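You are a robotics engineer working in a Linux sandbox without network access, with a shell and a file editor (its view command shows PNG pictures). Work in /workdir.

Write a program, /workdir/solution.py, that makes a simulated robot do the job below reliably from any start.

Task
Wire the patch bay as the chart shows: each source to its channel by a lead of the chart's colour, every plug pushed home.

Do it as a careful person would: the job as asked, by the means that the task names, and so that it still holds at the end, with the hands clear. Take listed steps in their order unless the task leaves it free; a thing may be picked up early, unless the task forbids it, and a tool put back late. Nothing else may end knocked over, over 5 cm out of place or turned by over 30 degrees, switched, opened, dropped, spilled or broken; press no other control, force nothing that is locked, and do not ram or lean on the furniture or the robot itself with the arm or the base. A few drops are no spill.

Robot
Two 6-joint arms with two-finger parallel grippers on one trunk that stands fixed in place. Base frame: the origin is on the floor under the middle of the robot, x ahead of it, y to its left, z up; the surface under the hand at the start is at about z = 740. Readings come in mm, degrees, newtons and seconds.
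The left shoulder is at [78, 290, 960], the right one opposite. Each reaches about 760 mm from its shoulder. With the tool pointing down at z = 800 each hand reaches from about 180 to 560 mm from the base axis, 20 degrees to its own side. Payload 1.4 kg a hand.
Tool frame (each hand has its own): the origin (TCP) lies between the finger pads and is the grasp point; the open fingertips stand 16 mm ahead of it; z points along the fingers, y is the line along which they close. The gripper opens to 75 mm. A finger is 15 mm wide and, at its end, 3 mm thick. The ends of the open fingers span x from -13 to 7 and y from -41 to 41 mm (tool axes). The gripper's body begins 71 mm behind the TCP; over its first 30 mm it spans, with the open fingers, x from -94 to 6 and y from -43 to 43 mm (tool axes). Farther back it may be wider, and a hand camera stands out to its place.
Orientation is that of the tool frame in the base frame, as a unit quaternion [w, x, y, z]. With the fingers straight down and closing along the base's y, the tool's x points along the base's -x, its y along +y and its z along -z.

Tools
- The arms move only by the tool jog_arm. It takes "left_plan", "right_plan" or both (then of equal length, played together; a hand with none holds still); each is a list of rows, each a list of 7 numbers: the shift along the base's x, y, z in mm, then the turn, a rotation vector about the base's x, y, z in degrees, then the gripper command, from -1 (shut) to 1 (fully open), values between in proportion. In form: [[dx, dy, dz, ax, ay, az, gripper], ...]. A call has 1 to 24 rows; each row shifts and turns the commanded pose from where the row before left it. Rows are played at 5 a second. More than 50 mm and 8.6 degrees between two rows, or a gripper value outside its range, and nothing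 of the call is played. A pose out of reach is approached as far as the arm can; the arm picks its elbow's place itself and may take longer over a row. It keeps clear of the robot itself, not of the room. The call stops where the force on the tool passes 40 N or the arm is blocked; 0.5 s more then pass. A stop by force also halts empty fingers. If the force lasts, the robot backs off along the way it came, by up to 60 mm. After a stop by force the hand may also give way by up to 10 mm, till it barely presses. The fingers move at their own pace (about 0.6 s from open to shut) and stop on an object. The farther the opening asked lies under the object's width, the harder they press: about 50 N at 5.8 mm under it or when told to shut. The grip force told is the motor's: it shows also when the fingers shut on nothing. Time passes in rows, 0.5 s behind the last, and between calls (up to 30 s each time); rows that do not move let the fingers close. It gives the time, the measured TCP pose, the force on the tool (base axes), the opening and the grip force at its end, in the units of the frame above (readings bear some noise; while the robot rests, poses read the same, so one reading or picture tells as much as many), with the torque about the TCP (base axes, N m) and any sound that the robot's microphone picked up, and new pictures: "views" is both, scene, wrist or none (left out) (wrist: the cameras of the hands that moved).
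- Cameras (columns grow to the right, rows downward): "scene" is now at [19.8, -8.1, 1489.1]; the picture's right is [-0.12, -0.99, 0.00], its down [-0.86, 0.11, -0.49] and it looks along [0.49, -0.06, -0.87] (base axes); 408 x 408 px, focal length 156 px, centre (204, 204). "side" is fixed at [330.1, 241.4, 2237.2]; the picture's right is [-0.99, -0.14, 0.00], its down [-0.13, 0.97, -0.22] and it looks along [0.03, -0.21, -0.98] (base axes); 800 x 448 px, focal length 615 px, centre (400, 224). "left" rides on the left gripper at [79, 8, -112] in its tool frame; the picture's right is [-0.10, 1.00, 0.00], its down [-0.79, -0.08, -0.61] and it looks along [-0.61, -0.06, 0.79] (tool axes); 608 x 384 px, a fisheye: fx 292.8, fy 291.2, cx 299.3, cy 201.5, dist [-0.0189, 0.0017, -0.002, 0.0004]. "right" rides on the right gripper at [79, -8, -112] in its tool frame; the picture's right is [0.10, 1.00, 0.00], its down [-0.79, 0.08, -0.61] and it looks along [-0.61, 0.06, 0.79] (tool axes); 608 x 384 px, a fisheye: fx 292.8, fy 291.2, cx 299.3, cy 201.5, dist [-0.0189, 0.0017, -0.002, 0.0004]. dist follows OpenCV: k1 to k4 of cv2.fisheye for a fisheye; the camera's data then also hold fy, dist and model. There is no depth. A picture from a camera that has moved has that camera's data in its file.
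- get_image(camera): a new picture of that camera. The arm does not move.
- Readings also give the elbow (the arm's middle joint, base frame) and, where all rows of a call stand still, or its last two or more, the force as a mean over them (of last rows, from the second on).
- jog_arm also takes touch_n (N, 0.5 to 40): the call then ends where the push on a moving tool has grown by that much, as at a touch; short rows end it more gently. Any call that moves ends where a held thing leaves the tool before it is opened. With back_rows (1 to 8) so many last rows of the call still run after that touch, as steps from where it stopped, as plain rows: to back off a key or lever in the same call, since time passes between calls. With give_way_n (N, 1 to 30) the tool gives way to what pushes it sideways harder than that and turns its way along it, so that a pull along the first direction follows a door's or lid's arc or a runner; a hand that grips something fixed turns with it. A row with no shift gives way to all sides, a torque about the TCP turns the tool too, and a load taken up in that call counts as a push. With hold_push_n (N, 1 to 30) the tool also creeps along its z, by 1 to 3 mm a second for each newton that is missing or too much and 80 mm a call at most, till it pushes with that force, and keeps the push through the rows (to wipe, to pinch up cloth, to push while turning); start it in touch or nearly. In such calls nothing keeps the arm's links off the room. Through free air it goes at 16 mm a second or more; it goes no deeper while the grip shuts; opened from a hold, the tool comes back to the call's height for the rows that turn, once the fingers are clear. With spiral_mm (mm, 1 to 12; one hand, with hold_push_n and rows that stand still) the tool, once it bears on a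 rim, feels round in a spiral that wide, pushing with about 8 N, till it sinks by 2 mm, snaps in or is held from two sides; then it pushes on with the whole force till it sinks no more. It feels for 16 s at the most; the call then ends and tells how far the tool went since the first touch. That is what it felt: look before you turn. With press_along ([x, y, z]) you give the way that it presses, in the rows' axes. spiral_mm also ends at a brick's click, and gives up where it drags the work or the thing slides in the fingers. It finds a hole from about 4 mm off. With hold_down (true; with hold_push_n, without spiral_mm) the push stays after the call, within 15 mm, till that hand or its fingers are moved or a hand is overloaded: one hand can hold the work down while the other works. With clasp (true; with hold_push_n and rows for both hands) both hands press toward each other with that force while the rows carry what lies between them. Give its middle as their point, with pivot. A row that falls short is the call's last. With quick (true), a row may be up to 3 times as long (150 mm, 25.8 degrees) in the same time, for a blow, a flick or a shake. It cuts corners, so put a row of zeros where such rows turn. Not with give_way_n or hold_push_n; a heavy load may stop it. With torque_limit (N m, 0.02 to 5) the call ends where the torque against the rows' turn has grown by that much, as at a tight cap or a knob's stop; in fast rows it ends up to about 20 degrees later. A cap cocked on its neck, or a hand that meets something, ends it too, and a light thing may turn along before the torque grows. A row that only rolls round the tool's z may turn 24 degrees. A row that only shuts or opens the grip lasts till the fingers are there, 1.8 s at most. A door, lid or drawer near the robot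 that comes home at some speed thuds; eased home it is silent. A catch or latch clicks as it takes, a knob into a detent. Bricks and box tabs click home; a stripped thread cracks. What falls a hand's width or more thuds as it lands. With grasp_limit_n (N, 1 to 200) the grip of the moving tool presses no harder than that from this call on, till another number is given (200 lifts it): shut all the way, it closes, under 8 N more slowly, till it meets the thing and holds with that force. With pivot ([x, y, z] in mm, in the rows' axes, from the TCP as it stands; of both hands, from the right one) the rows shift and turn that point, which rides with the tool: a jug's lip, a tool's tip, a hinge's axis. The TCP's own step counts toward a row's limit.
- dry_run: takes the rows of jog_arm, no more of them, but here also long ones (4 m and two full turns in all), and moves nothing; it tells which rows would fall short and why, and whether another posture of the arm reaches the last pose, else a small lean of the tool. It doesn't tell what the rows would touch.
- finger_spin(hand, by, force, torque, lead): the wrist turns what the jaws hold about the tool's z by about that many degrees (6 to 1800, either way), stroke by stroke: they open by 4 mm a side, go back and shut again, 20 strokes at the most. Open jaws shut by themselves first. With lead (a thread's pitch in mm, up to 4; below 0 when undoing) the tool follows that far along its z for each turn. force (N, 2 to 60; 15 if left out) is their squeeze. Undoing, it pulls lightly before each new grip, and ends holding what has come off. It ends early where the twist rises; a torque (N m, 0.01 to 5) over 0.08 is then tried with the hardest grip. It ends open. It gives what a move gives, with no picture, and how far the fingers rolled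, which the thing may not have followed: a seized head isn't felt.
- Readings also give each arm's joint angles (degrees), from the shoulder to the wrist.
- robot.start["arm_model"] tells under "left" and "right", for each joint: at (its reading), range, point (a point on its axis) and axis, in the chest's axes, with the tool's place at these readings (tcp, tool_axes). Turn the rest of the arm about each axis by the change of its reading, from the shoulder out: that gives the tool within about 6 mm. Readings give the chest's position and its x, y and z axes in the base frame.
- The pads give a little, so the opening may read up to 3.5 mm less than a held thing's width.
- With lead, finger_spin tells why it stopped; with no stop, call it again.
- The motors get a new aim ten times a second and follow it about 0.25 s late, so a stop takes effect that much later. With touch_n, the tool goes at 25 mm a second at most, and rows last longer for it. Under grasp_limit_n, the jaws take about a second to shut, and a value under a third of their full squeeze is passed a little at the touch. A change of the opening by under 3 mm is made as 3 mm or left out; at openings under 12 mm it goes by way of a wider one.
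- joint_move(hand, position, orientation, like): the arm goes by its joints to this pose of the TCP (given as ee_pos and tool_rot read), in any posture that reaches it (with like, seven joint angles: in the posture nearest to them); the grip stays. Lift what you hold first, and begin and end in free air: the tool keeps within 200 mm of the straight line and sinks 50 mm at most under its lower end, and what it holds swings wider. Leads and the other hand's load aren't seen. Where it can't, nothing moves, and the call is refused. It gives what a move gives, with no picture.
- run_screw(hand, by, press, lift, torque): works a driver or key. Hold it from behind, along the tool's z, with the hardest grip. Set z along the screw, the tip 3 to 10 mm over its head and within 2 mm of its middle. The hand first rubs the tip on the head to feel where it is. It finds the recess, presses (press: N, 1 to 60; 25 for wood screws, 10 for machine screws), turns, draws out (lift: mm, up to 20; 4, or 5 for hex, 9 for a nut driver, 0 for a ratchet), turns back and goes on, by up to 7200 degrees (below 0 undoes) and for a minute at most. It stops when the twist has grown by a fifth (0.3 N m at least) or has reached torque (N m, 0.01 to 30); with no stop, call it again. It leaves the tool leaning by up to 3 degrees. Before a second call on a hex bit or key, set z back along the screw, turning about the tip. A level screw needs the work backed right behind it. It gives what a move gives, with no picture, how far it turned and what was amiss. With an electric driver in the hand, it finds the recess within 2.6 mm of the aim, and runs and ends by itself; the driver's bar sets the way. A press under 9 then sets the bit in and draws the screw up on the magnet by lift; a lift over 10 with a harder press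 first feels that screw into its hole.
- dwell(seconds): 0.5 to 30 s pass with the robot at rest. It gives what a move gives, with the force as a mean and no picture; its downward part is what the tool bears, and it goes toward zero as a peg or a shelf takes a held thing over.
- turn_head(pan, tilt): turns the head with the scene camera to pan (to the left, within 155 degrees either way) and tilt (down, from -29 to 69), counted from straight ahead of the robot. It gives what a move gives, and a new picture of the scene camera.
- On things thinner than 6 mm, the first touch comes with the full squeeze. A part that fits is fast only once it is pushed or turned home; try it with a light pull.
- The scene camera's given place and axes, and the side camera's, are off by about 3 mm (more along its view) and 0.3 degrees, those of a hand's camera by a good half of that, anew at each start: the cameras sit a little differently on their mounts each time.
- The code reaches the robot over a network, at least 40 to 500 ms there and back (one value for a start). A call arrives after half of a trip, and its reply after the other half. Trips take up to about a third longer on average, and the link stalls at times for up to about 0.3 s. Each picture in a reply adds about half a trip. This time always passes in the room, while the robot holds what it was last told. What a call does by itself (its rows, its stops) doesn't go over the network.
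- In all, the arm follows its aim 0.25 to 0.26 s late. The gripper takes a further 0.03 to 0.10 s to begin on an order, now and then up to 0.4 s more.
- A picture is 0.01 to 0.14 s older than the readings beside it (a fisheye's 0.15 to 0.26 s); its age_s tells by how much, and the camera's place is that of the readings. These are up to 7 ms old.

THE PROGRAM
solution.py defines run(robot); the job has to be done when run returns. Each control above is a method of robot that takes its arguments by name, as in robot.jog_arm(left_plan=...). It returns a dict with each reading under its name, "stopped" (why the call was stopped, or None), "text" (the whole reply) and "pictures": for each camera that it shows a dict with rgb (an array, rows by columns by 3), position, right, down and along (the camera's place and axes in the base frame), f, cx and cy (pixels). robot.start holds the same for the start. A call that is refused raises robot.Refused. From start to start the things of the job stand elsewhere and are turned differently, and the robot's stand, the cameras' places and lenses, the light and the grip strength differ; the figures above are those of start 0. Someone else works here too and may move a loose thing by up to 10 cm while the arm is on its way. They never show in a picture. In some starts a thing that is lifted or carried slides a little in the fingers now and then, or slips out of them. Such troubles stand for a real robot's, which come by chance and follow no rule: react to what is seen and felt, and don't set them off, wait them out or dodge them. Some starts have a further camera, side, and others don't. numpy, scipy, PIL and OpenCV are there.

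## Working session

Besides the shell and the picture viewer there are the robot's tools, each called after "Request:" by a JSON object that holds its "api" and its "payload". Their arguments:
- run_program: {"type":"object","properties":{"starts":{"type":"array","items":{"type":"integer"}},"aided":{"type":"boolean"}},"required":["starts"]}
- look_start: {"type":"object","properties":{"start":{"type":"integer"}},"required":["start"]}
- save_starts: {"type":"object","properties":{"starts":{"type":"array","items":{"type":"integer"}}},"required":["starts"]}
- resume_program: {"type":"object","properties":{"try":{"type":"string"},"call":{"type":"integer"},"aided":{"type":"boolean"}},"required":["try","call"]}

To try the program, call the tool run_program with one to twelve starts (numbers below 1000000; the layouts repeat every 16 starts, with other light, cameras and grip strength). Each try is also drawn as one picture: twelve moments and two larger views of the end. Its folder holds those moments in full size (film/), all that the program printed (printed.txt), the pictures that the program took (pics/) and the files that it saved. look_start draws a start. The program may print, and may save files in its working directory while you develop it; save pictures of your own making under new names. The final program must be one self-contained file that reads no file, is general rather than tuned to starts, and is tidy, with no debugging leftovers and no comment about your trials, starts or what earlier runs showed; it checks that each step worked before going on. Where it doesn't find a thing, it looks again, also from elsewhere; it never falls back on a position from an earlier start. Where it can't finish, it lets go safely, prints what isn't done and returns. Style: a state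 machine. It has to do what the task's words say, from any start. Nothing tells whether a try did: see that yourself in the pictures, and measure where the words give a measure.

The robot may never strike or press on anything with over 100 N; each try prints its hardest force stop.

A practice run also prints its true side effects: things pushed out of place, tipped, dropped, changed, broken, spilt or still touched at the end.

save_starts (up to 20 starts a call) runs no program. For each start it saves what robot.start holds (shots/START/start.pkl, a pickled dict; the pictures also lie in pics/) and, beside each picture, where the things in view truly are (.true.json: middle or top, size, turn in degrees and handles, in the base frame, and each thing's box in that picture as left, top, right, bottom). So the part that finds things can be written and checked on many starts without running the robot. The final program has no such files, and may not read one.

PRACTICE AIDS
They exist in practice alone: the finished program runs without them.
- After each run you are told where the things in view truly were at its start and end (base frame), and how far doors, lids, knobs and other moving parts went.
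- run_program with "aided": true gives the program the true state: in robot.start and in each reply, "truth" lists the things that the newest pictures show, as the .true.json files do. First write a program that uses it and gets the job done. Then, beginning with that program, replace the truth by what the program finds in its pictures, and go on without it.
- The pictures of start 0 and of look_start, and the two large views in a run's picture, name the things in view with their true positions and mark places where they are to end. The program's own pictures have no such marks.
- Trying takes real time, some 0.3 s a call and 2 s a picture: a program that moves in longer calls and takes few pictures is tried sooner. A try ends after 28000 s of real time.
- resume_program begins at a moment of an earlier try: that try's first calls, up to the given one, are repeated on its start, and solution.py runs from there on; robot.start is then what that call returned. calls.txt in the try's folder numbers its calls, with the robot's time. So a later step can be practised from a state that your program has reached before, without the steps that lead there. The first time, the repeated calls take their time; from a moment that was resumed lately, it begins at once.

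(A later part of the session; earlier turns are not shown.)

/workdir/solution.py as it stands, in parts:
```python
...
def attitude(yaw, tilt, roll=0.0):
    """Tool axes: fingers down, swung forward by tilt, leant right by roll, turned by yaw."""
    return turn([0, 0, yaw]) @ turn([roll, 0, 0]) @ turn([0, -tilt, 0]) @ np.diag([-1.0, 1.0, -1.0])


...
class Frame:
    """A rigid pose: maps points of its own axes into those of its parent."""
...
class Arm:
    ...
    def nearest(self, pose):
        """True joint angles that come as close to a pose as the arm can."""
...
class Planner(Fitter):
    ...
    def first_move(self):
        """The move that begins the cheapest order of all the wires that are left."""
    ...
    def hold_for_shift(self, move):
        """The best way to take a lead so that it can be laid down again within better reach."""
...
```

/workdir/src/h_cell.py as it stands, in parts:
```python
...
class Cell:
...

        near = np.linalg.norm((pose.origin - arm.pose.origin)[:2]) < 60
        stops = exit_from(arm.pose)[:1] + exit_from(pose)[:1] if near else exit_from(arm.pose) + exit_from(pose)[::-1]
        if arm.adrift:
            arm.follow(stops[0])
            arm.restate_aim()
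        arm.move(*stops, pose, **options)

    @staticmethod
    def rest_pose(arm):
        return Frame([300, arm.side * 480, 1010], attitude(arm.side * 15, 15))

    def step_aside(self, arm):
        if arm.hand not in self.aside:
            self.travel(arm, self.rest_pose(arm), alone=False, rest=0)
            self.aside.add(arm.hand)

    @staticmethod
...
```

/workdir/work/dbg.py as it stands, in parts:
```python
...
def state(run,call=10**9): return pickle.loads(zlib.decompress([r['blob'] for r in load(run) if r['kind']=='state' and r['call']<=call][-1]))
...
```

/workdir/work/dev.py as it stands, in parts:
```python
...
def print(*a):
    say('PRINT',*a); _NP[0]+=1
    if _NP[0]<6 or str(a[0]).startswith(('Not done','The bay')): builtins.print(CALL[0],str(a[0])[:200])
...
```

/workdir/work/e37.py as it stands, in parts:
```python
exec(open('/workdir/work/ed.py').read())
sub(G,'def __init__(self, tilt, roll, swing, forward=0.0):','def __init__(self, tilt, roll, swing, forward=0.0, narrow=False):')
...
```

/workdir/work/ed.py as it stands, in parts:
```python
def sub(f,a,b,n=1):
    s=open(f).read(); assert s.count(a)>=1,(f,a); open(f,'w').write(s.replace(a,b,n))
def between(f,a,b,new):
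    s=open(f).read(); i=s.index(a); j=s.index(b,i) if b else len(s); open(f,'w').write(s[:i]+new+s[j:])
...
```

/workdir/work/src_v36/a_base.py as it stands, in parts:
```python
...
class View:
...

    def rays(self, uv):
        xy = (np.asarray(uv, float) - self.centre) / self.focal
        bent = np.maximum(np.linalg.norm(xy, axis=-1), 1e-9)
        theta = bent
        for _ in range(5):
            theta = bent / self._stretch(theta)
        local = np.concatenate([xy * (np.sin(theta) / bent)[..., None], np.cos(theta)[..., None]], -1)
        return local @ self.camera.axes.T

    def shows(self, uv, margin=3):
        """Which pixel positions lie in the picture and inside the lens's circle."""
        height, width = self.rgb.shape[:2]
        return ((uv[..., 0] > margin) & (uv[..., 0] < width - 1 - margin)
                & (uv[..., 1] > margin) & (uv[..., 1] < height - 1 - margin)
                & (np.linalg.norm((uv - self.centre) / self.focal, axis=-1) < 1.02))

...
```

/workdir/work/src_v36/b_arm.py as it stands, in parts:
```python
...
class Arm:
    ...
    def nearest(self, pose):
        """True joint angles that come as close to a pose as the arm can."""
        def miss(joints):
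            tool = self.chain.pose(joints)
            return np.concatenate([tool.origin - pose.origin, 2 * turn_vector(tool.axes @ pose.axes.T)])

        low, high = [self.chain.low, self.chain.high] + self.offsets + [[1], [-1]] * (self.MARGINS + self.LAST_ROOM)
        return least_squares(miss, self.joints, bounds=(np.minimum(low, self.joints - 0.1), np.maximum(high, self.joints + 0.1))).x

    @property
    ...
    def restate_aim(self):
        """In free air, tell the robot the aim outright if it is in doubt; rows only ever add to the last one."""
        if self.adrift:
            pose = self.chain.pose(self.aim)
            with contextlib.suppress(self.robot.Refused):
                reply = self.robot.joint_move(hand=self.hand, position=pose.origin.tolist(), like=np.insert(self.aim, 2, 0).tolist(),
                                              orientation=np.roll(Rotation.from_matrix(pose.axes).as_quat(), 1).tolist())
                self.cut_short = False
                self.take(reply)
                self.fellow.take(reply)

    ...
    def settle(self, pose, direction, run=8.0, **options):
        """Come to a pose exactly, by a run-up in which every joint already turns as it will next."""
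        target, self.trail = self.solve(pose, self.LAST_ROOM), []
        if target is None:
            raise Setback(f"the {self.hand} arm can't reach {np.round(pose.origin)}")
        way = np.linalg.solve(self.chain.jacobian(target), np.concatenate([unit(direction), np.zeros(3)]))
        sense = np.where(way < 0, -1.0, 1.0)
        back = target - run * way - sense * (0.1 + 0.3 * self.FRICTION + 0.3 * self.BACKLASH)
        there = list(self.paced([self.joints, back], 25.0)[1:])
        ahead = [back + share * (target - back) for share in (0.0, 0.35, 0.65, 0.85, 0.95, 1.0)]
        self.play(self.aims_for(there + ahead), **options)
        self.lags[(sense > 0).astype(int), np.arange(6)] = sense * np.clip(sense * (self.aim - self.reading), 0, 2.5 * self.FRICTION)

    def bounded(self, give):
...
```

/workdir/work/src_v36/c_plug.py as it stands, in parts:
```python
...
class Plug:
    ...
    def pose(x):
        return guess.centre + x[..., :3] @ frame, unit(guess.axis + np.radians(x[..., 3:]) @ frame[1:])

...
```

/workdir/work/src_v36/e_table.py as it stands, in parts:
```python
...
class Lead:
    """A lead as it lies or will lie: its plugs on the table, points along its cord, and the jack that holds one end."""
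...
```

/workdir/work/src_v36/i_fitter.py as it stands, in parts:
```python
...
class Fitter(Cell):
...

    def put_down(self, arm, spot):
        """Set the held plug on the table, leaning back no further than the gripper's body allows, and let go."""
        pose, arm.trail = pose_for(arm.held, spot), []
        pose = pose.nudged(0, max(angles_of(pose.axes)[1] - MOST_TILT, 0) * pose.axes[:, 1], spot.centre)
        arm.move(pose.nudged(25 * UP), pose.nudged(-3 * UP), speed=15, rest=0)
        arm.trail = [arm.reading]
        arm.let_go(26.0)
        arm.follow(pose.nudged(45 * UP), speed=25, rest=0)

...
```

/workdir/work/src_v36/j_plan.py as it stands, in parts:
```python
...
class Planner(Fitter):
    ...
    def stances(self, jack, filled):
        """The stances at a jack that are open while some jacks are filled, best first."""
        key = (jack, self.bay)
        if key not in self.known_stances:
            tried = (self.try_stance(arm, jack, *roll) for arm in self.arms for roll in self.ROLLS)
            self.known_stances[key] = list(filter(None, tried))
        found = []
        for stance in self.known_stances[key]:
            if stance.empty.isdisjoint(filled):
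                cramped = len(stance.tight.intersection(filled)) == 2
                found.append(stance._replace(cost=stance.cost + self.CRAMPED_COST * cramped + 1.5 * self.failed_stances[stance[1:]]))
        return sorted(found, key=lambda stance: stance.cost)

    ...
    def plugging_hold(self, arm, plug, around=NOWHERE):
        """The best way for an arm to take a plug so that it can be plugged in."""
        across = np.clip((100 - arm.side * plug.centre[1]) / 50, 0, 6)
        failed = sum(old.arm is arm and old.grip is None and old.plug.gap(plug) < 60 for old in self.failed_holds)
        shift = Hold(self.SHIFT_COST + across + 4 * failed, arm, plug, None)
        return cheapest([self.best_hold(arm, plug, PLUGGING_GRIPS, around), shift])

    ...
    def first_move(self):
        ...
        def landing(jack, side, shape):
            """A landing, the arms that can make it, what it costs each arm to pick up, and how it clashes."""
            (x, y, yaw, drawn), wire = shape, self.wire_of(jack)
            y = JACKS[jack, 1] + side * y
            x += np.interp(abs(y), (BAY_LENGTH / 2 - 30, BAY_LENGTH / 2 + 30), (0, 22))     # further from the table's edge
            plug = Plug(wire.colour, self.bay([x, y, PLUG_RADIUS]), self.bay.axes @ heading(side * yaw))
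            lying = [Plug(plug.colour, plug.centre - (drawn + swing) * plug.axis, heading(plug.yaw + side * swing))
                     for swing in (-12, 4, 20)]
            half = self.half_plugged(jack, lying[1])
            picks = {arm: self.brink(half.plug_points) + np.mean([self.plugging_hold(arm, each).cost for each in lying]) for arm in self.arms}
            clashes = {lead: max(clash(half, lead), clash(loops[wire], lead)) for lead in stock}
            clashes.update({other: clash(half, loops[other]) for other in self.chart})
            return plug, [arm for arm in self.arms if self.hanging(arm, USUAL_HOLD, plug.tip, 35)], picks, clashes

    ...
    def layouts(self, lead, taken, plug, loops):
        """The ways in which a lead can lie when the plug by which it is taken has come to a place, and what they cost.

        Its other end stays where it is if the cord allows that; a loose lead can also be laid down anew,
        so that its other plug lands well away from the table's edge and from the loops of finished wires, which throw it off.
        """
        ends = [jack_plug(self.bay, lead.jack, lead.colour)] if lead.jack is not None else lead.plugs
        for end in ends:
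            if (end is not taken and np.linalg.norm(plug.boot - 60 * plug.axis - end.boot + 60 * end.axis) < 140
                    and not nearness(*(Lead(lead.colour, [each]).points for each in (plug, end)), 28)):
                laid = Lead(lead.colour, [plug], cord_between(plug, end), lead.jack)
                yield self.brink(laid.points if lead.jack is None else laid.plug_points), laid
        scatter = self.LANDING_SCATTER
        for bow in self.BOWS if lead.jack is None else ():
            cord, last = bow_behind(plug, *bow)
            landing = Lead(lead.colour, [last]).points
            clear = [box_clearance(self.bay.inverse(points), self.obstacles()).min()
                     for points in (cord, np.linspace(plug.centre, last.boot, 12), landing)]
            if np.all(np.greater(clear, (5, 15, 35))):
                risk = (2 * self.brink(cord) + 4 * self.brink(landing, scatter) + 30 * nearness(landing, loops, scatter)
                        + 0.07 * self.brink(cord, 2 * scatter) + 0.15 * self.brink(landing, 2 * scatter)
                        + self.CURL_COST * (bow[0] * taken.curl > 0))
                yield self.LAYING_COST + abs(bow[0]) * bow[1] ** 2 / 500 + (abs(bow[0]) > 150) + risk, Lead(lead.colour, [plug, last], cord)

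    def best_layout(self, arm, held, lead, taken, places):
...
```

```bash
cd /workdir && cat > /tmp/e.py <<'E'
exec(open('/workdir/work/ed.py').read())
between(A,"    def rays(self, uv):","    def shows(","")
sub(I,"    def put_down(self, arm, spot):","    @staticmethod\n    def put_down(arm, spot):")
sub(B,"        return least_squares(miss, self.joints, bounds=(np.minimum(low, self.joints - 0.1), np.maximum(high, self.joints + 0.1))).x\n",
"        bounds = np.minimum(low, self.joints - 0.1), np.maximum(high, self.joints + 0.1)\n        return least_squares(miss, self.joints, bounds=bounds).x\n")
sub(B,"""                reply = self.robot.joint_move(hand=self.hand, position=pose.origin.tolist(), like=np.insert(self.aim, 2, 0).tolist(),
                                              orientation=np.roll(Rotation.from_matrix(pose.axes).as_quat(), 1).tolist())
""","""                reply = self.robot.joint_move(hand=self.hand, position=pose.origin.tolist(),
                                              orientation=np.roll(Rotation.from_matrix(pose.axes).as_quat(), 1).tolist(),
                                              like=np.insert(self.aim, 2, 0).tolist())
""")
sub(B,"        self.lags[(sense > 0).astype(int), np.arange(6)] = sense * np.clip(sense * (self.aim - self.reading), 0, 2.5 * self.FRICTION)\n",
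"        lag = sense * np.clip(sense * (self.aim - self.reading), 0, 2.5 * self.FRICTION)\n        self.lags[(sense > 0).astype(int), np.arange(6)] = lag\n")
sub(J,"                found.append(stance._replace(cost=stance.cost + self.CRAMPED_COST * cramped + 1.5 * self.failed_stances[stance[1:]]))\n",
"                extra = self.CRAMPED_COST * cramped + 1.5 * self.failed_stances[stance[1:]]\n                found.append(stance._replace(cost=stance.cost + extra))\n")
sub(J,"np.mean([self.plugging_hold(arm, each).cost for each in lying]) for arm in self.arms}","np.mean([self.plugging_hold(arm, each).cost for each in lying])\n                     for arm in self.arms}")
sub(J,"                yield self.LAYING_COST + abs(bow[0]) * bow[1] ** 2 / 500 + (abs(bow[0]) > 150) + risk, Lead(lead.colour, [plug, last], cord)\n",
"                bending = abs(bow[0]) * bow[1] ** 2 / 500 + (abs(bow[0]) > 150)\n                yield self.LAYING_COST + bending + risk, Lead(lead.colour, [plug, last], cord)\n")
s=open(C).read(); open(C,'w').write(s.replace('trials','changes'))
E
grep -n "changes\|trials" src/c_plug.py; ls src; wc -l src/*.py; cat src/c_plug.py
```

```text
119:    def score(trials):
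120:        uv, normal, weight = plug_edges(view, *pose(trials), 6)
122:        return np.sum(weight * strength, -1) / weight.sum(-1) - 0.003 * np.sum((trials / spread) ** 2, -1)
a_base.py
b_arm.py
c_plug.py
d_bay.py
e_table.py
f_chart.py
g_grip.py
h_cell.py
i_fitter.py
j_plan.py
k_job.py
   215 src/a_base.py
   383 src/b_arm.py
   130 src/c_plug.py
   161 src/d_bay.py
   193 src/e_table.py
    54 src/f_chart.py
   121 src/g_grip.py
   154 src/h_cell.py
   402 src/i_fitter.py
   306 src/j_plan.py
   423 src/k_job.py
  2542 total


# ---------------------------------------------------------------------------
# Plugs: outline fit
# ---------------------------------------------------------------------------

def outline(eye, centre, axis, ends, radii, count):
    """Closed outline, as seen from eye, of cones given by arrays of centres and axes.

    Gives the points and, for each, how far round it lies from the side facing the eye.
    """
    offset = eye - centre
    level = np.sum(offset * axis, -1, keepdims=True)
    across = offset - level * axis
    distance = np.maximum(np.linalg.norm(across, axis=-1, keepdims=True), max(radii) + 0.5)
    near = unit(across)
    side = np.cross(axis, near)
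    limb = np.arccos(np.mean(radii) / distance)
    arc = np.linspace(1, -1, count + 2)[1:-1]
    run = np.linspace(0, 1, count)
    rear = np.where(level < ends[0], np.pi - arc * (np.pi - limb), arc * limb)
    front = np.where(level > ends[1], np.pi + arc * (np.pi - limb), -arc * limb)
    angle = np.concatenate([rear, -limb + 0 * run, front, limb + 0 * run], -1)
    share = np.concatenate([0 * run, run, 0 * run + 1, run[::-1]])
    station = ends[0] + share * (ends[1] - ends[0])
    radius = radii[0] + share * (radii[1] - radii[0])
    spokes = np.cos(angle)[..., None] * near[..., None, :] + np.sin(angle)[..., None] * side[..., None, :]
    return centre[..., None, :] + station[:, None] * axis[..., None, :] + radius[:, None] * spokes, angle


def outward(uv):
    """Outward normals of closed pixel outlines."""
    tangent = np.roll(uv, -1, -2) - np.roll(uv, 1, -2)
    normal = unit(np.stack([tangent[..., 1], -tangent[..., 0]], -1))
    sense = np.sum(normal * (uv - uv.mean(-2, keepdims=True)), (-1, -2), keepdims=True)
    return normal * np.sign(sense)


def plug_edges(view, centre, axis, count):
    """Pixels, normals (leading out of the colour) and weights of the outlines of body, black boot and cord's start."""
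    eye, half, end = view.camera.origin, PLUG_HALF - 0.5, -PLUG_HALF - BOOT_LENGTH
    behind = np.sum((eye - centre) * axis, -1, keepdims=True) < 0
    body, angle = outline(eye, centre, axis, (-half, half), (PLUG_RADIUS - 0.2,) * 2, count)
    boot, _ = outline(eye, centre, axis, (end, -PLUG_HALF), BOOT_RADII[::-1], count // 2)
    cord, _ = outline(eye, centre, axis, (end - 3, end), (CORD_RADIUS,) * 2, count // 2)
    body, boot, cord = map(view.project, (body, boot, cord))
    weights = [1.0 * (np.cos(angle) > -0.7), behind * np.repeat([0.0, 0.6, 0.6, 0.6], count // 2),
               behind * np.repeat([0.0, 0.7, 2.0, 0.7], count // 2)]
    return (np.concatenate([body, boot, cord], -2), np.concatenate([outward(body), -outward(boot), outward(cord)], -2),
            np.concatenate(weights, -1))


def edge_strength(view, colour, uv, normal, reach):
    """How sharply the plug's colour ends at the pixels of an outline."""
    chroma = view.chroma(colour)
    return np.maximum(sample(chroma, uv - reach * normal) - sample(chroma, uv + reach * normal), 0) / 80


class Plug:
    """A plug's body centre and the direction of its pin."""

    curl = 0        # the side to which its cord was seen to bend: 1 for its left, -1 for its right

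    def __init__(self, colour, centre, axis, quality=0.0):
        self.colour, self.centre, self.axis, self.quality = colour, np.array(centre, float), unit(axis), quality

    @property
    def tip(self):
        return self.centre + (PLUG_HALF + PIN_LENGTH) * self.axis

    @property
    def boot(self):
        return self.centre - (PLUG_HALF + BOOT_LENGTH) * self.axis

    @property
    def yaw(self):
        return yaw_of(self.axis)

    def gap(self, other):
        return float(np.linalg.norm(self.centre - other.centre))

    def moved(self, frame):
        return Plug(self.colour, frame(self.centre), frame.axes @ self.axis, self.quality)


def fit_plug(view, guess, across, spread, search=None):
    """Fit a plug's outline to the picture.

    The five unknowns are shifts along the axis, along `across` and square to both (mm), and
    swings of the axis toward those two (degrees). `spread` is how far each may plausibly be
    from the guess; `search` gives, for each, the values to try first.
    """
    colour = guess.colour
    side = unit(across - np.dot(across, guess.axis) * guess.axis)
    frame = np.array([guess.axis, side, np.cross(guess.axis, side)])
    spread = np.array(spread, float)

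    def pose(x):
        return guess.centre + x[..., :3] @ frame, unit(guess.axis + np.radians(x[..., 3:]) @ frame[1:])

    def refine(x):
        count, quality = 14, 0.0
        for reach in (3.0, 2.0, 1.5, 1.5, 1.25):
            uv, normal, weight = plug_edges(view, *pose(x + np.vstack([np.zeros(5), 0.1 * np.eye(5)])), count)
            slope = (np.sum((uv[1:] - uv[0]) * normal[0], -1) / 0.1).T
            offsets = np.arange(-reach, reach + 0.01, 0.25)
            strength = edge_strength(view, colour, uv[0] + offsets[:, None, None] * normal[0], normal[0], 1.0)
            peak = strength.max(0)
            crest = np.maximum(strength - 0.75 * peak, 0) + 1e-9
            error = offsets @ crest / crest.sum(0)
            hidden = weight[0] * ~view.open_to(colour, uv[0])
            usable = (weight[0] - hidden) * view.shows(uv[0])
            trust = usable * np.minimum(peak / 0.2, 1) / (1 + (error / (0.5 * reach)) ** 2) / 0.5 ** 2
            hessian = slope.T @ (slope * trust[:, None]) + np.diag(spread ** -2)
            x = x + np.linalg.solve(hessian, slope.T @ (trust * error) - x / spread ** 2)
            quality = np.sum(usable * np.minimum(peak / 0.15, 1) * np.exp(-error ** 2) + 0.35 * hidden) / weight[0].sum()
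        return quality - 0.005 * np.sum((x / spread) ** 2), quality, x

    def score(trials):
        uv, normal, weight = plug_edges(view, *pose(trials), 6)
        strength = np.sqrt(edge_strength(view, colour, uv, normal, 2.0)) * view.open_to(colour, uv)
        return np.sum(weight * strength, -1) / weight.sum(-1) - 0.003 * np.sum((trials / spread) ** 2, -1)

    starts = np.zeros((1, 5))
    if search is not None:
        starts = np.array(list(itertools.product(*search)), float)
        scores = np.concatenate([score(batch) for batch in np.array_split(starts, len(starts) // 4000 + 1)])
        starts = starts[np.argsort(-scores)[:3]]
    _, quality, best = max(map(refine, starts), key=lambda result: result[0])
    return Plug(colour, *pose(best), quality)
```

```bash
cd /workdir && python3 /tmp/e.py && cat src/[a-y]_*.py > solution.py && cp -r src work/src_v37 && grep -c "\.rays(" solution.py; python3 -c "
import solution; print(solution.run, len(open('solution.py').read()))"; awk 'length>130' solution.py | wc -l; grep -n "^class State" -B5 solution.py; tail -4 solution.py; timeout 250 python3 - <<'E'
exec(open('/workdir/work/dbg.py').read())
# the planner still runs on a saved state
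j=state('036_start1447',440)
print(j.state, j.lone_jack)
j.known_stances={}
m=j.first_move(); print(m.cost, j.hold_for_shift(m).cost)
a=j.left; print(a.nearest(Frame([900,300,900],attitude(0,30))))
E
md5sum solution.py
```

```text
0
<function run at 0x7fb835b6e200> 133280
0
2119-
2120-# ---------------------------------------------------------------------------
2121-# The job, as a state machine
2122-# ---------------------------------------------------------------------------
2123-
2124:class State(enum.Enum):


def run(robot):
    Job(robot).run()
State.ENTER 16
31.803872525536406 11.456563720031253
[ 0.03 77.95 30.16 -3.74 90.02  0.01]
67e824a287d551d1d3c20a3578db462f  solution.py
```

Request:
{"api": "run_program", "payload": {"starts": [1600,1601,1602,1604,1605,1606,1607,1609,1610,1612,1613,1615]}}

```text
start 1600: the program ran to its end; ended at 2168 s after 730 calls; force stops 0; side effects: none; picture: runs/037_start1600/film.png
truly, at the start (base frame, mm): red patch lead middle [504.0, 341.0, 743.0]; red patch plug middle [540.0, 241.0, 747.0], turned 129.0 degrees; red patch plug middle [501.0, 234.0, 747.0], turned 145.0 degrees; red patch lead middle [337.0, -376.0, 743.0]; red patch plug middle [333.0, -269.0, 747.0], turned 132.0 degrees; red patch plug middle [294.0, -278.0, 747.0], turned 159.0 degrees; red patch lead middle [636.0, -510.0, 743.0]; red patch plug middle [659.0, -406.0, 747.0], turned 117.0 degrees; red patch plug middle [620.0, -404.0, 747.0], turned 144.0 degrees; blue patch lead middle [337.0, 304.0, 743.0]; blue patch plug middle [335.0, 197.0, 747.0], turned 0.0 degrees; blue patch plug middle [296.0, 205.0, 747.0], turned 110.0 degrees; blue patch lead middle [541.0, -471.0, 743.0]; blue patch plug middle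 [562.0, -367.0, 747.0], turned 15.0 degrees; blue patch plug middle [522.0, -366.0, 747.0], turned 108.0 degrees; blue patch lead middle [392.0, -82.0, 743.0]
truly, at the end (base frame, mm): red patch lead middle [394.0, 78.0, 776.0]; red patch plug middle [496.0, 95.0, 810.0], turned 88.0 degrees; red patch plug middle [493.0, 51.0, 774.0], turned 87.0 degrees; red patch lead middle [390.0, 13.0, 776.0]; red patch plug middle [488.0, -37.0, 774.0], turned -91.0 degrees; red patch plug middle [493.0, 51.0, 810.0], turned -90.0 degrees; red patch lead middle [392.0, 52.0, 777.0]; red patch plug middle [491.0, 7.0, 810.0], turned 84.0 degrees; red patch plug middle [496.0, 95.0, 774.0], turned -93.0 degrees; blue patch lead middle [393.0, -77.0, 779.0]; blue patch plug middle [483.0, -125.0, 774.0], turned 86.0 degrees; blue patch plug middle [488.0, -37.0, 810.0], turned 93.0 degrees; blue patch lead middle [386.0, -161.0, 782.0]; blue patch plug middle [484.0, -125.0, 810.0], turned 85.0 degrees; blue patch plug middle [479.0, -212.0, 774.0], turned -93.0 degrees; blue patch lead middle [403.0, -47.0, 766.0]
SEAT: the right arm: stopped in row 11 (right hand): the arm was blocked; the commanded pose is now the measured one
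The bay is wired as the chart shows.

start 1601: the program ran to its end; ended at 1986 s after 745 calls; force stops 1, the hardest at 40 N; side effects: none; picture: runs/037_start1601/film.png
truly, at the start (base frame, mm): red patch lead middle [426.0, 184.0, 743.0]; red patch plug middle [405.0, 87.0, 747.0], turned 150.0 degrees; red patch plug middle [366.0, 94.0, 747.0], turned -6.0 degrees; red patch lead middle [319.0, -396.0, 743.0]; red patch plug middle [284.0, -295.0, 747.0], turned 157.0 degrees; red patch plug middle [249.0, -315.0, 747.0], turned 135.0 degrees; red patch lead middle [571.0, -467.0, 743.0]; red patch plug middle [617.0, -370.0, 747.0], turned 112.0 degrees; red patch plug middle [578.0, -360.0, 747.0], turned 90.0 degrees; blue patch lead middle [303.0, 188.0, 743.0]; blue patch plug middle [282.0, 83.0, 747.0], turned -10.0 degrees; blue patch plug middle [245.0, 98.0, 747.0], turned 100.0 degrees; blue patch lead middle [502.0, -486.0, 743.0]; blue patch plug middle [499.0, -379.0, 747.0], turned 35.0 degrees; blue patch plug middle [460.0, -388.0, 747.0], turned 90.0 degrees; blue patch lead middle [395.0, -260.0, 743.0]
truly, at the end (base frame, mm): red patch lead middle [358.0, 19.0, 769.0]; red patch plug middle [455.0, 46.0, 810.0], turned 91.0 degrees; red patch plug middle [452.0, -42.0, 774.0], turned 88.0 degrees; red patch lead middle [356.0, 72.0, 770.0]; red patch plug middle [455.0, 46.0, 774.0], turned -92.0 degrees; red patch plug middle [457.0, 90.0, 810.0], turned -95.0 degrees; red patch lead middle [355.0, 42.0, 771.0]; red patch plug middle [453.0, 2.0, 810.0], turned 68.0 degrees; red patch plug middle [456.0, 89.0, 774.0], turned -92.0 degrees; blue patch lead middle [350.0, -83.0, 775.0]; blue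 patch plug middle [452.0, -42.0, 810.0], turned 90.0 degrees; blue patch plug middle [449.0, -130.0, 774.0], turned 88.0 degrees; blue patch lead middle [358.0, -45.0, 777.0]; blue patch plug middle [453.0, 1.0, 774.0], turned 87.0 degrees; blue patch plug middle [450.0, -86.0, 810.0], turned -91.0 degrees; blue patch lead middle [347.0, -168.0, 773.0]
PICK: the right arm: stopped in row 3 (right hand): the force on the tool passed its limit at 40 N (the readings are from after the stop); the commanded pose is now the measured one
The bay is wired as the chart shows.

start 1602: the program ran to its end; ended at 2394 s after 847 calls; force stops 1, the hardest at 40 N; side effects: none; picture: runs/037_start1602/film.png
truly, at the start (base frame, mm): red patch lead middle [484.0, 257.0, 746.0]; red patch plug middle [518.0, 157.0, 747.0], turned -157.0 degrees; red patch plug middle [483.0, 156.0, 748.0], turned -163.0 degrees; red patch lead middle [344.0, -415.0, 743.0]; red patch plug middle [332.0, -308.0, 747.0], turned 178.0 degrees; red patch plug middle [295.0, -323.0, 747.0], turned 30.0 degrees; red patch lead middle [675.0, -512.0, 743.0]; red patch plug middle [644.0, -409.0, 747.0], turned 147.0 degrees; red patch plug middle [608.0, -428.0, 747.0], turned 173.0 degrees; blue patch lead middle [327.0, 243.0, 743.0]; blue patch plug middle [340.0, 137.0, 747.0], turned 94.0 degrees; blue patch plug middle [300.0, 139.0, 747.0], turned 142.0 degrees; blue patch lead middle [512.0, -564.0, 743.0]; blue patch plug middle [534.0, -460.0, 747.0], turned 14.0 degrees; blue patch plug middle [494.0, -459.0, 747.0], turned 108.0 degrees; blue patch lead middle [310.0, -149.0, 743.0]
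truly, at the end (base frame, mm): red patch lead middle [390.0, 20.0, 785.0]; red patch plug middle [492.0, 37.0, 810.0], turned 90.0 degrees; red patch plug middle [491.0, -7.0, 774.0], turned -91.0 degrees; red patch lead middle [390.0, -6.0, 773.0]; red patch plug middle [490.0, -51.0, 810.0], turned -88.0 degrees; red patch plug middle [492.0, 37.0, 774.0], turned -90.0 degrees; red patch lead middle [401.0, -42.0, 771.0]; red patch plug middle [491.0, -7.0, 810.0], turned -89.0 degrees; red patch plug middle [489.0, -95.0, 774.0], turned -89.0 degrees; blue patch lead middle [394.0, -96.0, 782.0]; blue patch plug middle [489.0, -138.0, 810.0], turned 91.0 degrees; blue patch plug middle [490.0, -51.0, 774.0], turned -91.0 degrees; blue patch lead middle [392.0, -221.0, 784.0]; blue patch plug middle [488.0, -183.0, 810.0], turned 89.0 degrees; blue patch plug middle [487.0, -270.0, 774.0], turned -21.0 degrees; blue patch lead middle [387.0, -135.0, 777.0]
SEAT: the right arm: stopped in row 8 (right hand): the force on the tool passed its limit at 40 N (the readings are from after the stop); the commanded pose is now the measured one
The bay is wired as the chart shows.

start 1604: the program ran to its end; ended at 2409 s after 785 calls; force stops 1, the hardest at 40 N; side effects: none; picture: runs/037_start1604/film.png
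truly, at the start (base frame, mm): red patch lead middle [423.0, 119.0, 743.0]; red patch plug middle [427.0, 13.0, 747.0], turned 67.0 degrees; red patch plug middle [387.0, 19.0, 747.0], turned 137.0 degrees; red patch lead middle [302.0, -432.0, 743.0]; red patch plug middle [322.0, -327.0, 747.0], turned 119.0 degrees; red patch plug middle [282.0, -327.0, 747.0], turned 145.0 degrees; red patch lead middle [574.0, -537.0, 743.0]; red patch plug middle [628.0, -444.0, 747.0], turned 105.0 degrees; red patch plug middle [590.0, -430.0, 747.0], turned 112.0 degrees; blue patch lead middle [320.0, 231.0, 743.0]; blue patch plug middle [360.0, 132.0, 747.0], turned 23.0 degrees; blue patch plug middle [321.0, 124.0, 747.0], turned 133.0 degrees; blue patch lead middle [518.0, -530.0, 743.0]; blue patch plug middle [546.0, -427.0, 747.0], turned 10.0 degrees; blue patch plug middle [506.0, -424.0, 747.0], turned 108.0 degrees; blue patch lead middle [407.0, -241.0, 743.0]
truly, at the end (base frame, mm): red patch lead middle [400.0, -59.0, 771.0]; red patch plug middle [496.0, -12.0, 810.0], turned 96.0 degrees; red patch plug middle [502.0, -100.0, 774.0], turned -88.0 degrees; red patch lead middle [397.0, -25.0, 772.0]; red patch plug middle [499.0, -56.0, 810.0], turned -84.0 degrees; red patch plug middle [493.0, 31.0, 774.0], turned -86.0 degrees; red patch lead middle [395.0, 5.0, 771.0]; red patch plug middle [496.0, -13.0, 774.0], turned 165.0 degrees; red patch plug middle [493.0, 31.0, 810.0], turned -84.0 degrees; blue patch lead middle [411.0, -151.0, 779.0]; blue patch plug middle [507.0, -188.0, 774.0], turned 93.0 degrees; blue patch plug middle [502.0, -100.0, 810.0], turned -90.0 degrees; blue patch lead middle [416.0, -235.0, 782.0]; blue patch plug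 middle [507.0, -188.0, 810.0], turned 93.0 degrees; blue patch plug middle [513.0, -276.0, 774.0], turned -86.0 degrees; blue patch lead middle [410.0, -125.0, 766.0]
SEAT: the left arm: stopped in row 15 (left hand): the force on the tool passed its limit at 40 N (the readings are from after the stop); the commanded pose is now the measured one
The bay is wired as the chart shows.

start 1605: the program ran to its end; ended at 2178 s after 799 calls; force stops 2, the hardest at 40 N; side effects: none; picture: runs/037_start1605/film.png
truly, at the start (base frame, mm): red patch lead middle [510.0, 418.0, 743.0]; red patch plug middle [538.0, 315.0, 747.0], turned 124.0 degrees; red patch plug middle [498.0, 311.0, 747.0], turned 141.0 degrees; red patch lead middle [291.0, -333.0, 743.0]; red patch plug middle [333.0, -234.0, 747.0], turned 106.0 degrees; red patch plug middle [294.0, -226.0, 747.0], turned 133.0 degrees; red patch lead middle [663.0, -409.0, 743.0]; red patch plug middle [657.0, -302.0, 747.0], turned 133.0 degrees; red patch plug middle [618.0, -312.0, 747.0], turned 159.0 degrees; blue patch lead middle [343.0, 351.0, 743.0]; blue patch plug middle [356.0, 244.0, 747.0], turned 8.0 degrees; blue patch plug middle [316.0, 247.0, 747.0], turned 118.0 degrees; blue patch lead middle [539.0, -403.0, 743.0]; blue patch plug middle [560.0, -298.0, 747.0], turned 15.0 degrees; blue patch plug middle [520.0, -297.0, 747.0], turned 108.0 degrees; blue patch lead middle [395.0, -113.0, 743.0]
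truly, at the end (base frame, mm): red patch lead middle [362.0, 117.0, 788.0]; red patch plug middle [462.0, 91.0, 810.0], turned 96.0 degrees; red patch plug middle [453.0, 178.0, 774.0], turned 97.0 degrees; red patch lead middle [367.0, 78.0, 778.0]; red patch plug middle [457.0, 135.0, 810.0], turned 95.0 degrees; red patch plug middle [467.0, 47.0, 774.0], turned 96.0 degrees; red patch lead middle [358.0, 129.0, 781.0]; red patch plug middle [458.0, 135.0, 774.0], turned 96.0 degrees; red patch plug middle [453.0, 178.0, 810.0], turned 96.0 degrees; blue patch lead middle [370.0, 39.0, 789.0]; blue patch plug middle [472.0, 4.0, 810.0], turned 97.0 degrees; blue patch plug middle [462.0, 91.0, 774.0], turned -84.0 degrees; blue patch lead middle [387.0, -91.0, 783.0]; blue patch plug middle [477.0, -40.0, 810.0], turned 96.0 degrees; blue patch plug middle [486.0, -127.0, 774.0], turned -83.0 degrees; blue patch lead middle [378.0, 14.0, 767.0]
SEAT: the right arm: stopped in row 9 (right hand): the force on the tool passed its limit at 40 N (the readings are from after the stop); the commanded pose is now the measured one
SEAT: the right arm: stopped in row 8 (right hand): the force on the tool passed its limit at 40 N (the readings are from after the stop); the commanded pose is now the measured one
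The bay is wired as the chart shows.

start 1606: the program ran to its end; ended at 2474 s after 896 calls; force stops 1, the hardest at 40 N; side effects: none; picture: runs/037_start1606/film.png
truly, at the start (base frame, mm): red patch lead middle [575.0, 193.0, 743.0]; red patch plug middle [595.0, 88.0, 747.0], turned 130.0 degrees; red patch plug middle [555.0, 88.0, 747.0], turned 128.0 degrees; red patch lead middle [440.0, -463.0, 743.0]; red patch plug middle [433.0, -354.0, 747.0], turned 34.0 degrees; red patch plug middle [395.0, -368.0, 747.0], turned -175.0 degrees; red patch lead middle [634.0, -578.0, 745.0]; red patch plug middle [704.0, -497.0, 747.0], turned 148.0 degrees; red patch plug middle [684.0, -486.0, 747.0], turned 142.0 degrees; blue patch lead middle [381.0, 142.0, 743.0]; blue patch plug middle [412.0, 40.0, 747.0], turned 18.0 degrees; blue patch plug middle [372.0, 35.0, 747.0], turned 128.0 degrees; blue patch lead middle [578.0, -607.0, 745.0]; blue patch plug middle [593.0, -505.0, 747.0], turned 5.0 degrees; blue patch plug middle [559.0, -499.0, 747.0], turned 1.0 degrees; blue patch lead middle [457.0, -175.0, 743.0]
truly, at the end (base frame, mm): red patch lead middle [397.0, -73.0, 778.0]; red patch plug middle [492.0, -29.0, 810.0], turned 107.0 degrees; red patch plug middle [502.0, -72.0, 774.0], turned 102.0 degrees; red patch lead middle [417.0, -130.0, 778.0]; red patch plug middle [502.0, -73.0, 810.0], turned -71.0 degrees; red patch plug middle [520.0, -158.0, 774.0], turned -77.0 degrees; red patch lead middle [406.0, -101.0, 772.0]; red patch plug middle [511.0, -115.0, 810.0], turned 100.0 degrees; red patch plug middle [492.0, -29.0, 774.0], turned -77.0 degrees; blue patch lead middle [439.0, -221.0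, 778.0]; blue patch plug middle [539.0, -244.0, 774.0], turned 102.0 degrees; blue patch plug middle [521.0, -158.0, 810.0], turned 104.0 degrees; blue patch lead middle [449.0, -304.0, 780.0]; blue patch plug middle [539.0, -244.0, 810.0], turned -78.0 degrees; blue patch plug middle [558.0, -330.0, 774.0], turned -81.0 degrees; blue patch lead middle [427.0, -186.0, 767.0]
SEAT: the right arm: stopped in row 7 (right hand): the force on the tool passed its limit at 40 N (the readings are from after the stop); the commanded pose is now the measured one
SHOVE: the left arm: stopped in row 6 (right hand): the held thing left the tool; the commanded pose is now the measured one
PICK: the fingers didn't close on the plug alone
PICK: the fingers didn't close on the plug alone
The bay is wired as the chart shows.

start 1607: the program ran to its end; ended at 2278 s after 815 calls; force stops 0; side effects: none; picture: runs/037_start1607/film.png
truly, at the start (base frame, mm): red patch lead middle [544.0, 391.0, 744.0]; red patch plug middle [551.0, 282.0, 747.0], turned 53.0 degrees; red patch plug middle [518.0, 291.0, 747.0], turned -122.0 degrees; red patch lead middle [339.0, -335.0, 743.0]; red patch plug middle [374.0, -233.0, 747.0], turned 111.0 degrees; red patch plug middle [334.0, -227.0, 747.0], turned 137.0 degrees; red patch lead middle [673.0, -410.0, 743.0]; red patch plug middle [639.0, -308.0, 747.0], turned 148.0 degrees; blue patch lead middle [268.0, 282.0, 743.0]; blue patch plug middle [333.0, 196.0, 747.0], turned -156.0 degrees; blue patch plug middle [297.0, 179.0, 747.0], turned -156.0 degrees; blue patch lead middle [535.0, -459.0, 743.0]; blue patch plug middle [554.0, -354.0, 747.0], turned 16.0 degrees; blue patch plug middle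 [514.0, -355.0, 747.0], turned 109.0 degrees; blue patch lead middle [347.0, -53.0, 743.0]; blue patch plug middle [390.0, 44.0, 747.0], turned 2.0 degrees
truly, at the end (base frame, mm): red patch lead middle [385.0, 123.0, 786.0]; red patch plug middle [486.0, 92.0, 774.0], turned -94.0 degrees; red patch plug middle [490.0, 136.0, 810.0], turned -93.0 degrees; red patch lead middle [388.0, 51.0, 779.0]; red patch plug middle [487.0, 92.0, 810.0], turned 80.0 degrees; red patch plug middle [480.0, 4.0, 774.0], turned 86.0 degrees; red patch lead middle [395.0, 87.0, 780.0]; red patch plug middle [490.0, 136.0, 774.0], turned -94.0 degrees; red patch plug middle [483.0, 48.0, 810.0], turned -96.0 degrees; blue patch lead middle [384.0, 10.0, 785.0]; blue patch plug middle [476.0, -39.0, 810.0], turned 86.0 degrees; blue patch plug middle [483.0, 48.0, 774.0], turned 86.0 degrees; blue patch lead middle [375.0, -119.0, 783.0]; blue patch plug middle [473.0, -84.0, 810.0], turned 84.0 degrees; blue patch plug middle [466.0, -171.0, 774.0], turned -94.0 degrees; blue patch lead middle [385.0, -14.0, 767.0]
PICK: the fingers didn't close on the plug alone
The bay is wired as the chart shows.

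start 1609: the program ran to its end; ended at 2337 s after 837 calls; force stops 0; side effects: none; picture: runs/037_start1609/film.png
truly, at the start (base frame, mm): red patch lead middle [531.0, 194.0, 743.0]; red patch plug middle [549.0, 89.0, 747.0], turned 118.0 degrees; red patch plug middle [509.0, 90.0, 747.0], turned 135.0 degrees; red patch lead middle [335.0, -464.0, 743.0]; red patch plug middle [332.0, -356.0, 747.0], turned 136.0 degrees; red patch plug middle [293.0, -365.0, 747.0], turned 144.0 degrees; red patch lead middle [641.0, -578.0, 743.0]; red patch plug middle [663.0, -473.0, 747.0], turned 118.0 degrees; red patch plug middle [623.0, -472.0, 747.0], turned 144.0 degrees; blue patch lead middle [417.0, 72.0, 743.0]; blue patch plug middle [412.0, -35.0, 747.0], turned -2.0 degrees; blue patch plug middle [373.0, -25.0, 747.0], turned 108.0 degrees; blue patch lead middle [527.0, -617.0, 743.0]; blue patch plug middle [564.0, -516.0, 747.0], turned 6.0 degrees; blue patch plug middle [525.0, -510.0, 747.0], turned 99.0 degrees; blue patch lead middle [375.0, -305.0, 743.0]
truly, at the end (base frame, mm): red patch lead middle [383.0, -56.0, 777.0]; red patch plug middle [481.0, -21.0, 810.0], turned -84.0 degrees; red patch plug middle [488.0, -65.0, 774.0], turned 98.0 degrees; red patch lead middle [393.0, -123.0, 778.0]; red patch plug middle [500.0, -152.0, 774.0], turned -82.0 degrees; red patch plug middle [488.0, -65.0, 810.0], turned -79.0 degrees; red patch lead middle [392.0, -81.0, 776.0]; red patch plug middle [481.0, -21.0, 774.0], turned 98.0 degrees; red patch plug middle [494.0, -108.0, 810.0], turned 90.0 degrees; blue patch lead middle [409.0, -173.0, 775.0]; blue patch plug middle [506.0, -195.0, 810.0], turned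 122.0 degrees; blue patch plug middle [494.0, -109.0, 774.0], turned -140.0 degrees; blue patch lead middle [425.0, -294.0, 782.0]; blue patch plug middle [513.0, -239.0, 810.0], turned 98.0 degrees; blue patch plug middle [525.0, -326.0, 774.0], turned 95.0 degrees; blue patch lead middle [406.0, -205.0, 774.0]
SEAT: the right arm: stopped in row 17 (right hand): the arm was blocked; the commanded pose is now the measured one
PICK: the red plug sits badly in the fingers
The bay is wired as the chart shows.

start 1610: the program ran to its end; ended at 2263 s after 796 calls; force stops 0; side effects: none; picture: runs/037_start1610/film.png
truly, at the start (base frame, mm): red patch lead middle [524.0, 401.0, 747.0]; red patch plug middle [567.0, 307.0, 747.0], turned -151.0 degrees; red patch plug middle [528.0, 299.0, 748.0], turned -163.0 degrees; red patch lead middle [445.0, -248.0, 743.0]; red patch plug middle [452.0, -141.0, 747.0], turned 126.0 degrees; red patch plug middle [413.0, -146.0, 747.0], turned 132.0 degrees; red patch lead middle [663.0, -417.0, 743.0]; red patch plug middle [677.0, -310.0, 747.0], turned 23.0 degrees; red patch plug middle [645.0, -313.0, 747.0], turned 7.0 degrees; blue patch lead middle [379.0, 346.0, 745.0]; blue patch plug middle [384.0, 240.0, 747.0], turned 174.0 degrees; blue patch plug middle [353.0, 242.0, 747.0], turned 175.0 degrees; blue patch lead middle [575.0, -373.0, 743.0]; blue patch plug middle [595.0, -268.0, 747.0], turned 12.0 degrees; blue patch plug middle [555.0, -268.0, 747.0], turned 110.0 degrees; blue patch lead middle [399.0, -20.0, 743.0]
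truly, at the end (base frame, mm): red patch lead middle [407.0, 159.0, 792.0]; red patch plug middle [509.0, 185.0, 810.0], turned -87.0 degrees; red patch plug middle [511.0, 141.0, 774.0], turned -88.0 degrees; red patch lead middle [420.0, 90.0, 772.0]; red patch plug middle [511.0, 140.0, 810.0], turned 91.0 degrees; red patch plug middle [514.0, 52.0, 774.0], turned 93.0 degrees; red patch lead middle [426.0, 119.0, 784.0]; red patch plug middle [513.0, 97.0, 810.0], turned -90.0 degrees; red patch plug middle [509.0, 184.0, 774.0], turned -87.0 degrees; blue patch lead middle [419.0, 46.0, 783.0]; blue patch plug middle [516.0, 9.0, 810.0], turned 93.0 degrees; blue patch plug middle [513.0, 96.0, 774.0], turned -88.0 degrees; blue patch lead middle [425.0, -82.0, 782.0]; blue patch plug middle [518.0, -35.0, 810.0], turned 90.0 degrees; blue patch plug middle [522.0, -123.0, 774.0], turned -86.0 degrees; blue patch lead middle [424.0, 22.0, 766.0]
The bay is wired as the chart shows.

start 1612: the program ran to its end; ended at 2149 s after 836 calls; force stops 0; side effects: none; picture: runs/037_start1612/film.png
truly, at the start (base frame, mm): red patch lead middle [510.0, 365.0, 743.0]; red patch plug middle [539.0, 262.0, 747.0], turned 124.0 degrees; red patch plug middle [499.0, 259.0, 747.0], turned 141.0 degrees; red patch lead middle [393.0, -408.0, 743.0]; red patch plug middle [388.0, -301.0, 747.0], turned 150.0 degrees; red patch plug middle [349.0, -310.0, 747.0], turned 162.0 degrees; red patch lead middle [610.0, -446.0, 743.0]; red patch plug middle [623.0, -339.0, 747.0], turned 123.0 degrees; red patch plug middle [583.0, -342.0, 747.0], turned 149.0 degrees; blue patch lead middle [339.0, 335.0, 743.0]; blue patch plug middle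 [369.0, 232.0, 747.0], turned 18.0 degrees; blue patch plug middle [329.0, 228.0, 747.0], turned 127.0 degrees; blue patch lead middle [516.0, -431.0, 743.0]; blue patch plug middle [541.0, -327.0, 747.0], turned 13.0 degrees; blue patch plug middle [501.0, -325.0, 747.0], turned 106.0 degrees; blue patch lead middle [366.0, -78.0, 743.0]
truly, at the end (base frame, mm): red patch lead middle [379.0, 123.0, 774.0]; red patch plug middle [480.0, 144.0, 810.0], turned 83.0 degrees; red patch plug middle [474.0, 101.0, 774.0], turned 82.0 degrees; red patch lead middle [368.0, 66.0, 774.0]; red patch plug middle [461.0, 14.0, 774.0], turned -98.0 degrees; red patch plug middle [474.0, 101.0, 810.0], turned -95.0 degrees; red patch lead middle [379.0, 114.0, 782.0]; red patch plug middle [480.0, 144.0, 774.0], turned -98.0 degrees; red patch plug middle [468.0, 57.0, 810.0], turned -98.0 degrees; blue patch lead middle [356.0, -15.0, 773.0]; blue patch plug middle [461.0, 14.0, 810.0], turned 85.0 degrees; blue patch plug middle [448.0, -73.0, 774.0], turned 82.0 degrees; blue patch lead middle [361.0, 22.0, 774.0]; blue patch plug middle [455.0, -30.0, 810.0], turned -95.0 degrees; blue patch plug middle [468.0, 57.0, 774.0], turned -98.0 degrees; blue patch lead middle [343.0, -98.0, 775.0]
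PICK: the fingers didn't close on the plug alone
The bay is wired as the chart shows.

start 1613: the program ran to its end; ended at 2377 s after 844 calls; force stops 0; side effects: none; picture: runs/037_start1613/film.png
truly, at the start (base frame, mm): red patch lead middle [540.0, 349.0, 743.0]; red patch plug middle [544.0, 242.0, 747.0], turned 111.0 degrees; red patch plug middle [504.0, 249.0, 747.0], turned 127.0 degrees; red patch lead middle [375.0, -298.0, 743.0]; red patch plug middle [372.0, -191.0, 747.0], turned 93.0 degrees; red patch plug middle [333.0, -199.0, 747.0], turned -171.0 degrees; red patch lead middle [666.0, -450.0, 743.0]; red patch plug middle [694.0, -347.0, 747.0], turned 115.0 degrees; red patch plug middle [654.0, -344.0, 747.0], turned 141.0 degrees; blue patch lead middle [315.0, 366.0, 744.0]; blue patch plug middle [333.0, 261.0, 747.0], turned -85.0 degrees; blue patch plug middle [293.0, 262.0, 747.0], turned 146.0 degrees; blue patch lead middle [560.0, -457.0, 743.0]; blue patch plug middle [569.0, -350.0, 747.0], turned 21.0 degrees; blue patch plug middle [529.0, -355.0, 747.0], turned 115.0 degrees; blue patch lead middle [308.0, -139.0, 743.0]
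truly, at the end (base frame, mm): red patch lead middle [364.0, 123.0, 775.0]; red patch plug middle [466.0, 140.0, 810.0], turned 89.0 degrees; red patch plug middle [464.0, 96.0, 774.0], turned 88.0 degrees; red patch lead middle [362.0, 60.0, 773.0]; red patch plug middle [460.0, 9.0, 774.0], turned -88.0 degrees; red patch plug middle [464.0, 96.0, 810.0], turned -90.0 degrees; red patch lead middle [364.0, 90.0, 774.0]; red patch plug middle [462.0, 53.0, 810.0], turned -93.0 degrees; red patch plug middle [466.0, 140.0, 774.0], turned -92.0 degrees; blue patch lead middle [365.0, -25.0, 784.0]; blue patch plug middle [456.0, -79.0, 774.0], turned -93.0 degrees; blue patch plug middle [460.0, 8.0, 810.0], turned -93.0 degrees; blue patch lead middle [361.0, -114.0, 782.0]; blue patch plug middle [456.0, -80.0, 810.0], turned 86.0 degrees; blue patch plug middle [452.0, -167.0, 774.0], turned 87.0 degrees; blue patch lead middle [365.0, -1.0, 766.0]
The bay is wired as the chart shows.

start 1615: the program ran to its end; ended at 2346 s after 828 calls; force stops 0; side effects: none; picture: runs/037_start1615/film.png
truly, at the start (base frame, mm): red patch lead middle [403.0, 229.0, 743.0]; red patch plug middle [449.0, 132.0, 747.0], turned 135.0 degrees; red patch plug middle [410.0, 122.0, 747.0], turned 150.0 degrees; red patch lead middle [325.0, -327.0, 743.0]; red patch plug middle [355.0, -224.0, 747.0], turned 114.0 degrees; red patch plug middle [315.0, -220.0, 747.0], turned 140.0 degrees; red patch lead middle [674.0, -441.0, 743.0]; red patch plug middle [715.0, -342.0, 747.0], turned 107.0 degrees; red patch plug middle [675.0, -334.0, 747.0], turned 134.0 degrees; blue patch lead middle [328.0, 347.0, 743.0]; blue patch plug middle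 [360.0, 245.0, 747.0], turned 19.0 degrees; blue patch plug middle [321.0, 240.0, 747.0], turned 129.0 degrees; blue patch lead middle [516.0, -454.0, 743.0]; blue patch plug middle [538.0, -350.0, 747.0], turned 14.0 degrees; blue patch plug middle [498.0, -349.0, 747.0], turned 107.0 degrees; blue patch lead middle [409.0, -93.0, 743.0]
truly, at the end (base frame, mm): red patch lead middle [400.0, 48.0, 771.0]; red patch plug middle [501.0, 87.0, 810.0], turned 89.0 degrees; red patch plug middle [497.0, -1.0, 774.0], turned 88.0 degrees; red patch lead middle [400.0, 85.0, 776.0]; red patch plug middle [499.0, 43.0, 810.0], turned -91.0 degrees; red patch plug middle [503.0, 131.0, 774.0], turned -92.0 degrees; red patch lead middle [406.0, 124.0, 774.0]; red patch plug middle [503.0, 131.0, 810.0], turned 87.0 degrees; red patch plug middle [501.0, 87.0, 774.0], turned -93.0 degrees; blue patch lead middle [402.0, 1.0, 781.0]; blue patch plug middle [495.0, -45.0, 810.0], turned 88.0 degrees; blue patch plug middle [499.0, 43.0, 774.0], turned -93.0 degrees; blue patch lead middle [397.0, -124.0, 782.0]; blue patch plug middle [493.0, -89.0, 810.0], turned 87.0 degrees; blue patch plug middle [489.0, -177.0, 774.0], turned -90.0 degrees; blue patch lead middle [394.0, -37.0, 775.0]
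PICK: the fingers didn't close on the plug alone
The bay is wired as the chart shows.
```

```bash
cd /workdir && md5sum solution.py && wc -l solution.py && ls runs | tail -15 && ls runs/037_start1600 && ls runs/037_start1600/film && ls runs/037_start1600/pics | tail -20 && tail -30 runs/037_start1600/printed.txt
```

```text
67e824a287d551d1d3c20a3578db462f  solution.py
2540 solution.py
036_start1451
036_start1453
036_start1454
037_start1600
037_start1601
037_start1602
037_start1604
037_start1605
037_start1606
037_start1607
037_start1609
037_start1610
037_start1612
037_start1613
037_start1615
calls.txt
film
film.png
pics
printed.txt
solution.py
00_0s.png
01_64s.png
02_130s.png
03_205s.png
04_333s.png
05_521s.png
06_725s.png
07_941s.png
08_1164s.png
09_1439s.png
10_1772s.png
11_2168s.png
780_right.json
780_right.png
781_right.json
781_right.png
782_right.json
782_right.png
783_right.json
783_right.png
784_right.json
784_right.png
786_left.json
786_left.png
788_right.json
788_right.png
789_right.json
789_right.png
790_right.json
790_right.png
791_right.json
791_right.png
SEAT: the right arm: stopped in row 11 (right hand): the arm was blocked; the commanded pose is now the measured one
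The bay is wired as the chart shows.
```

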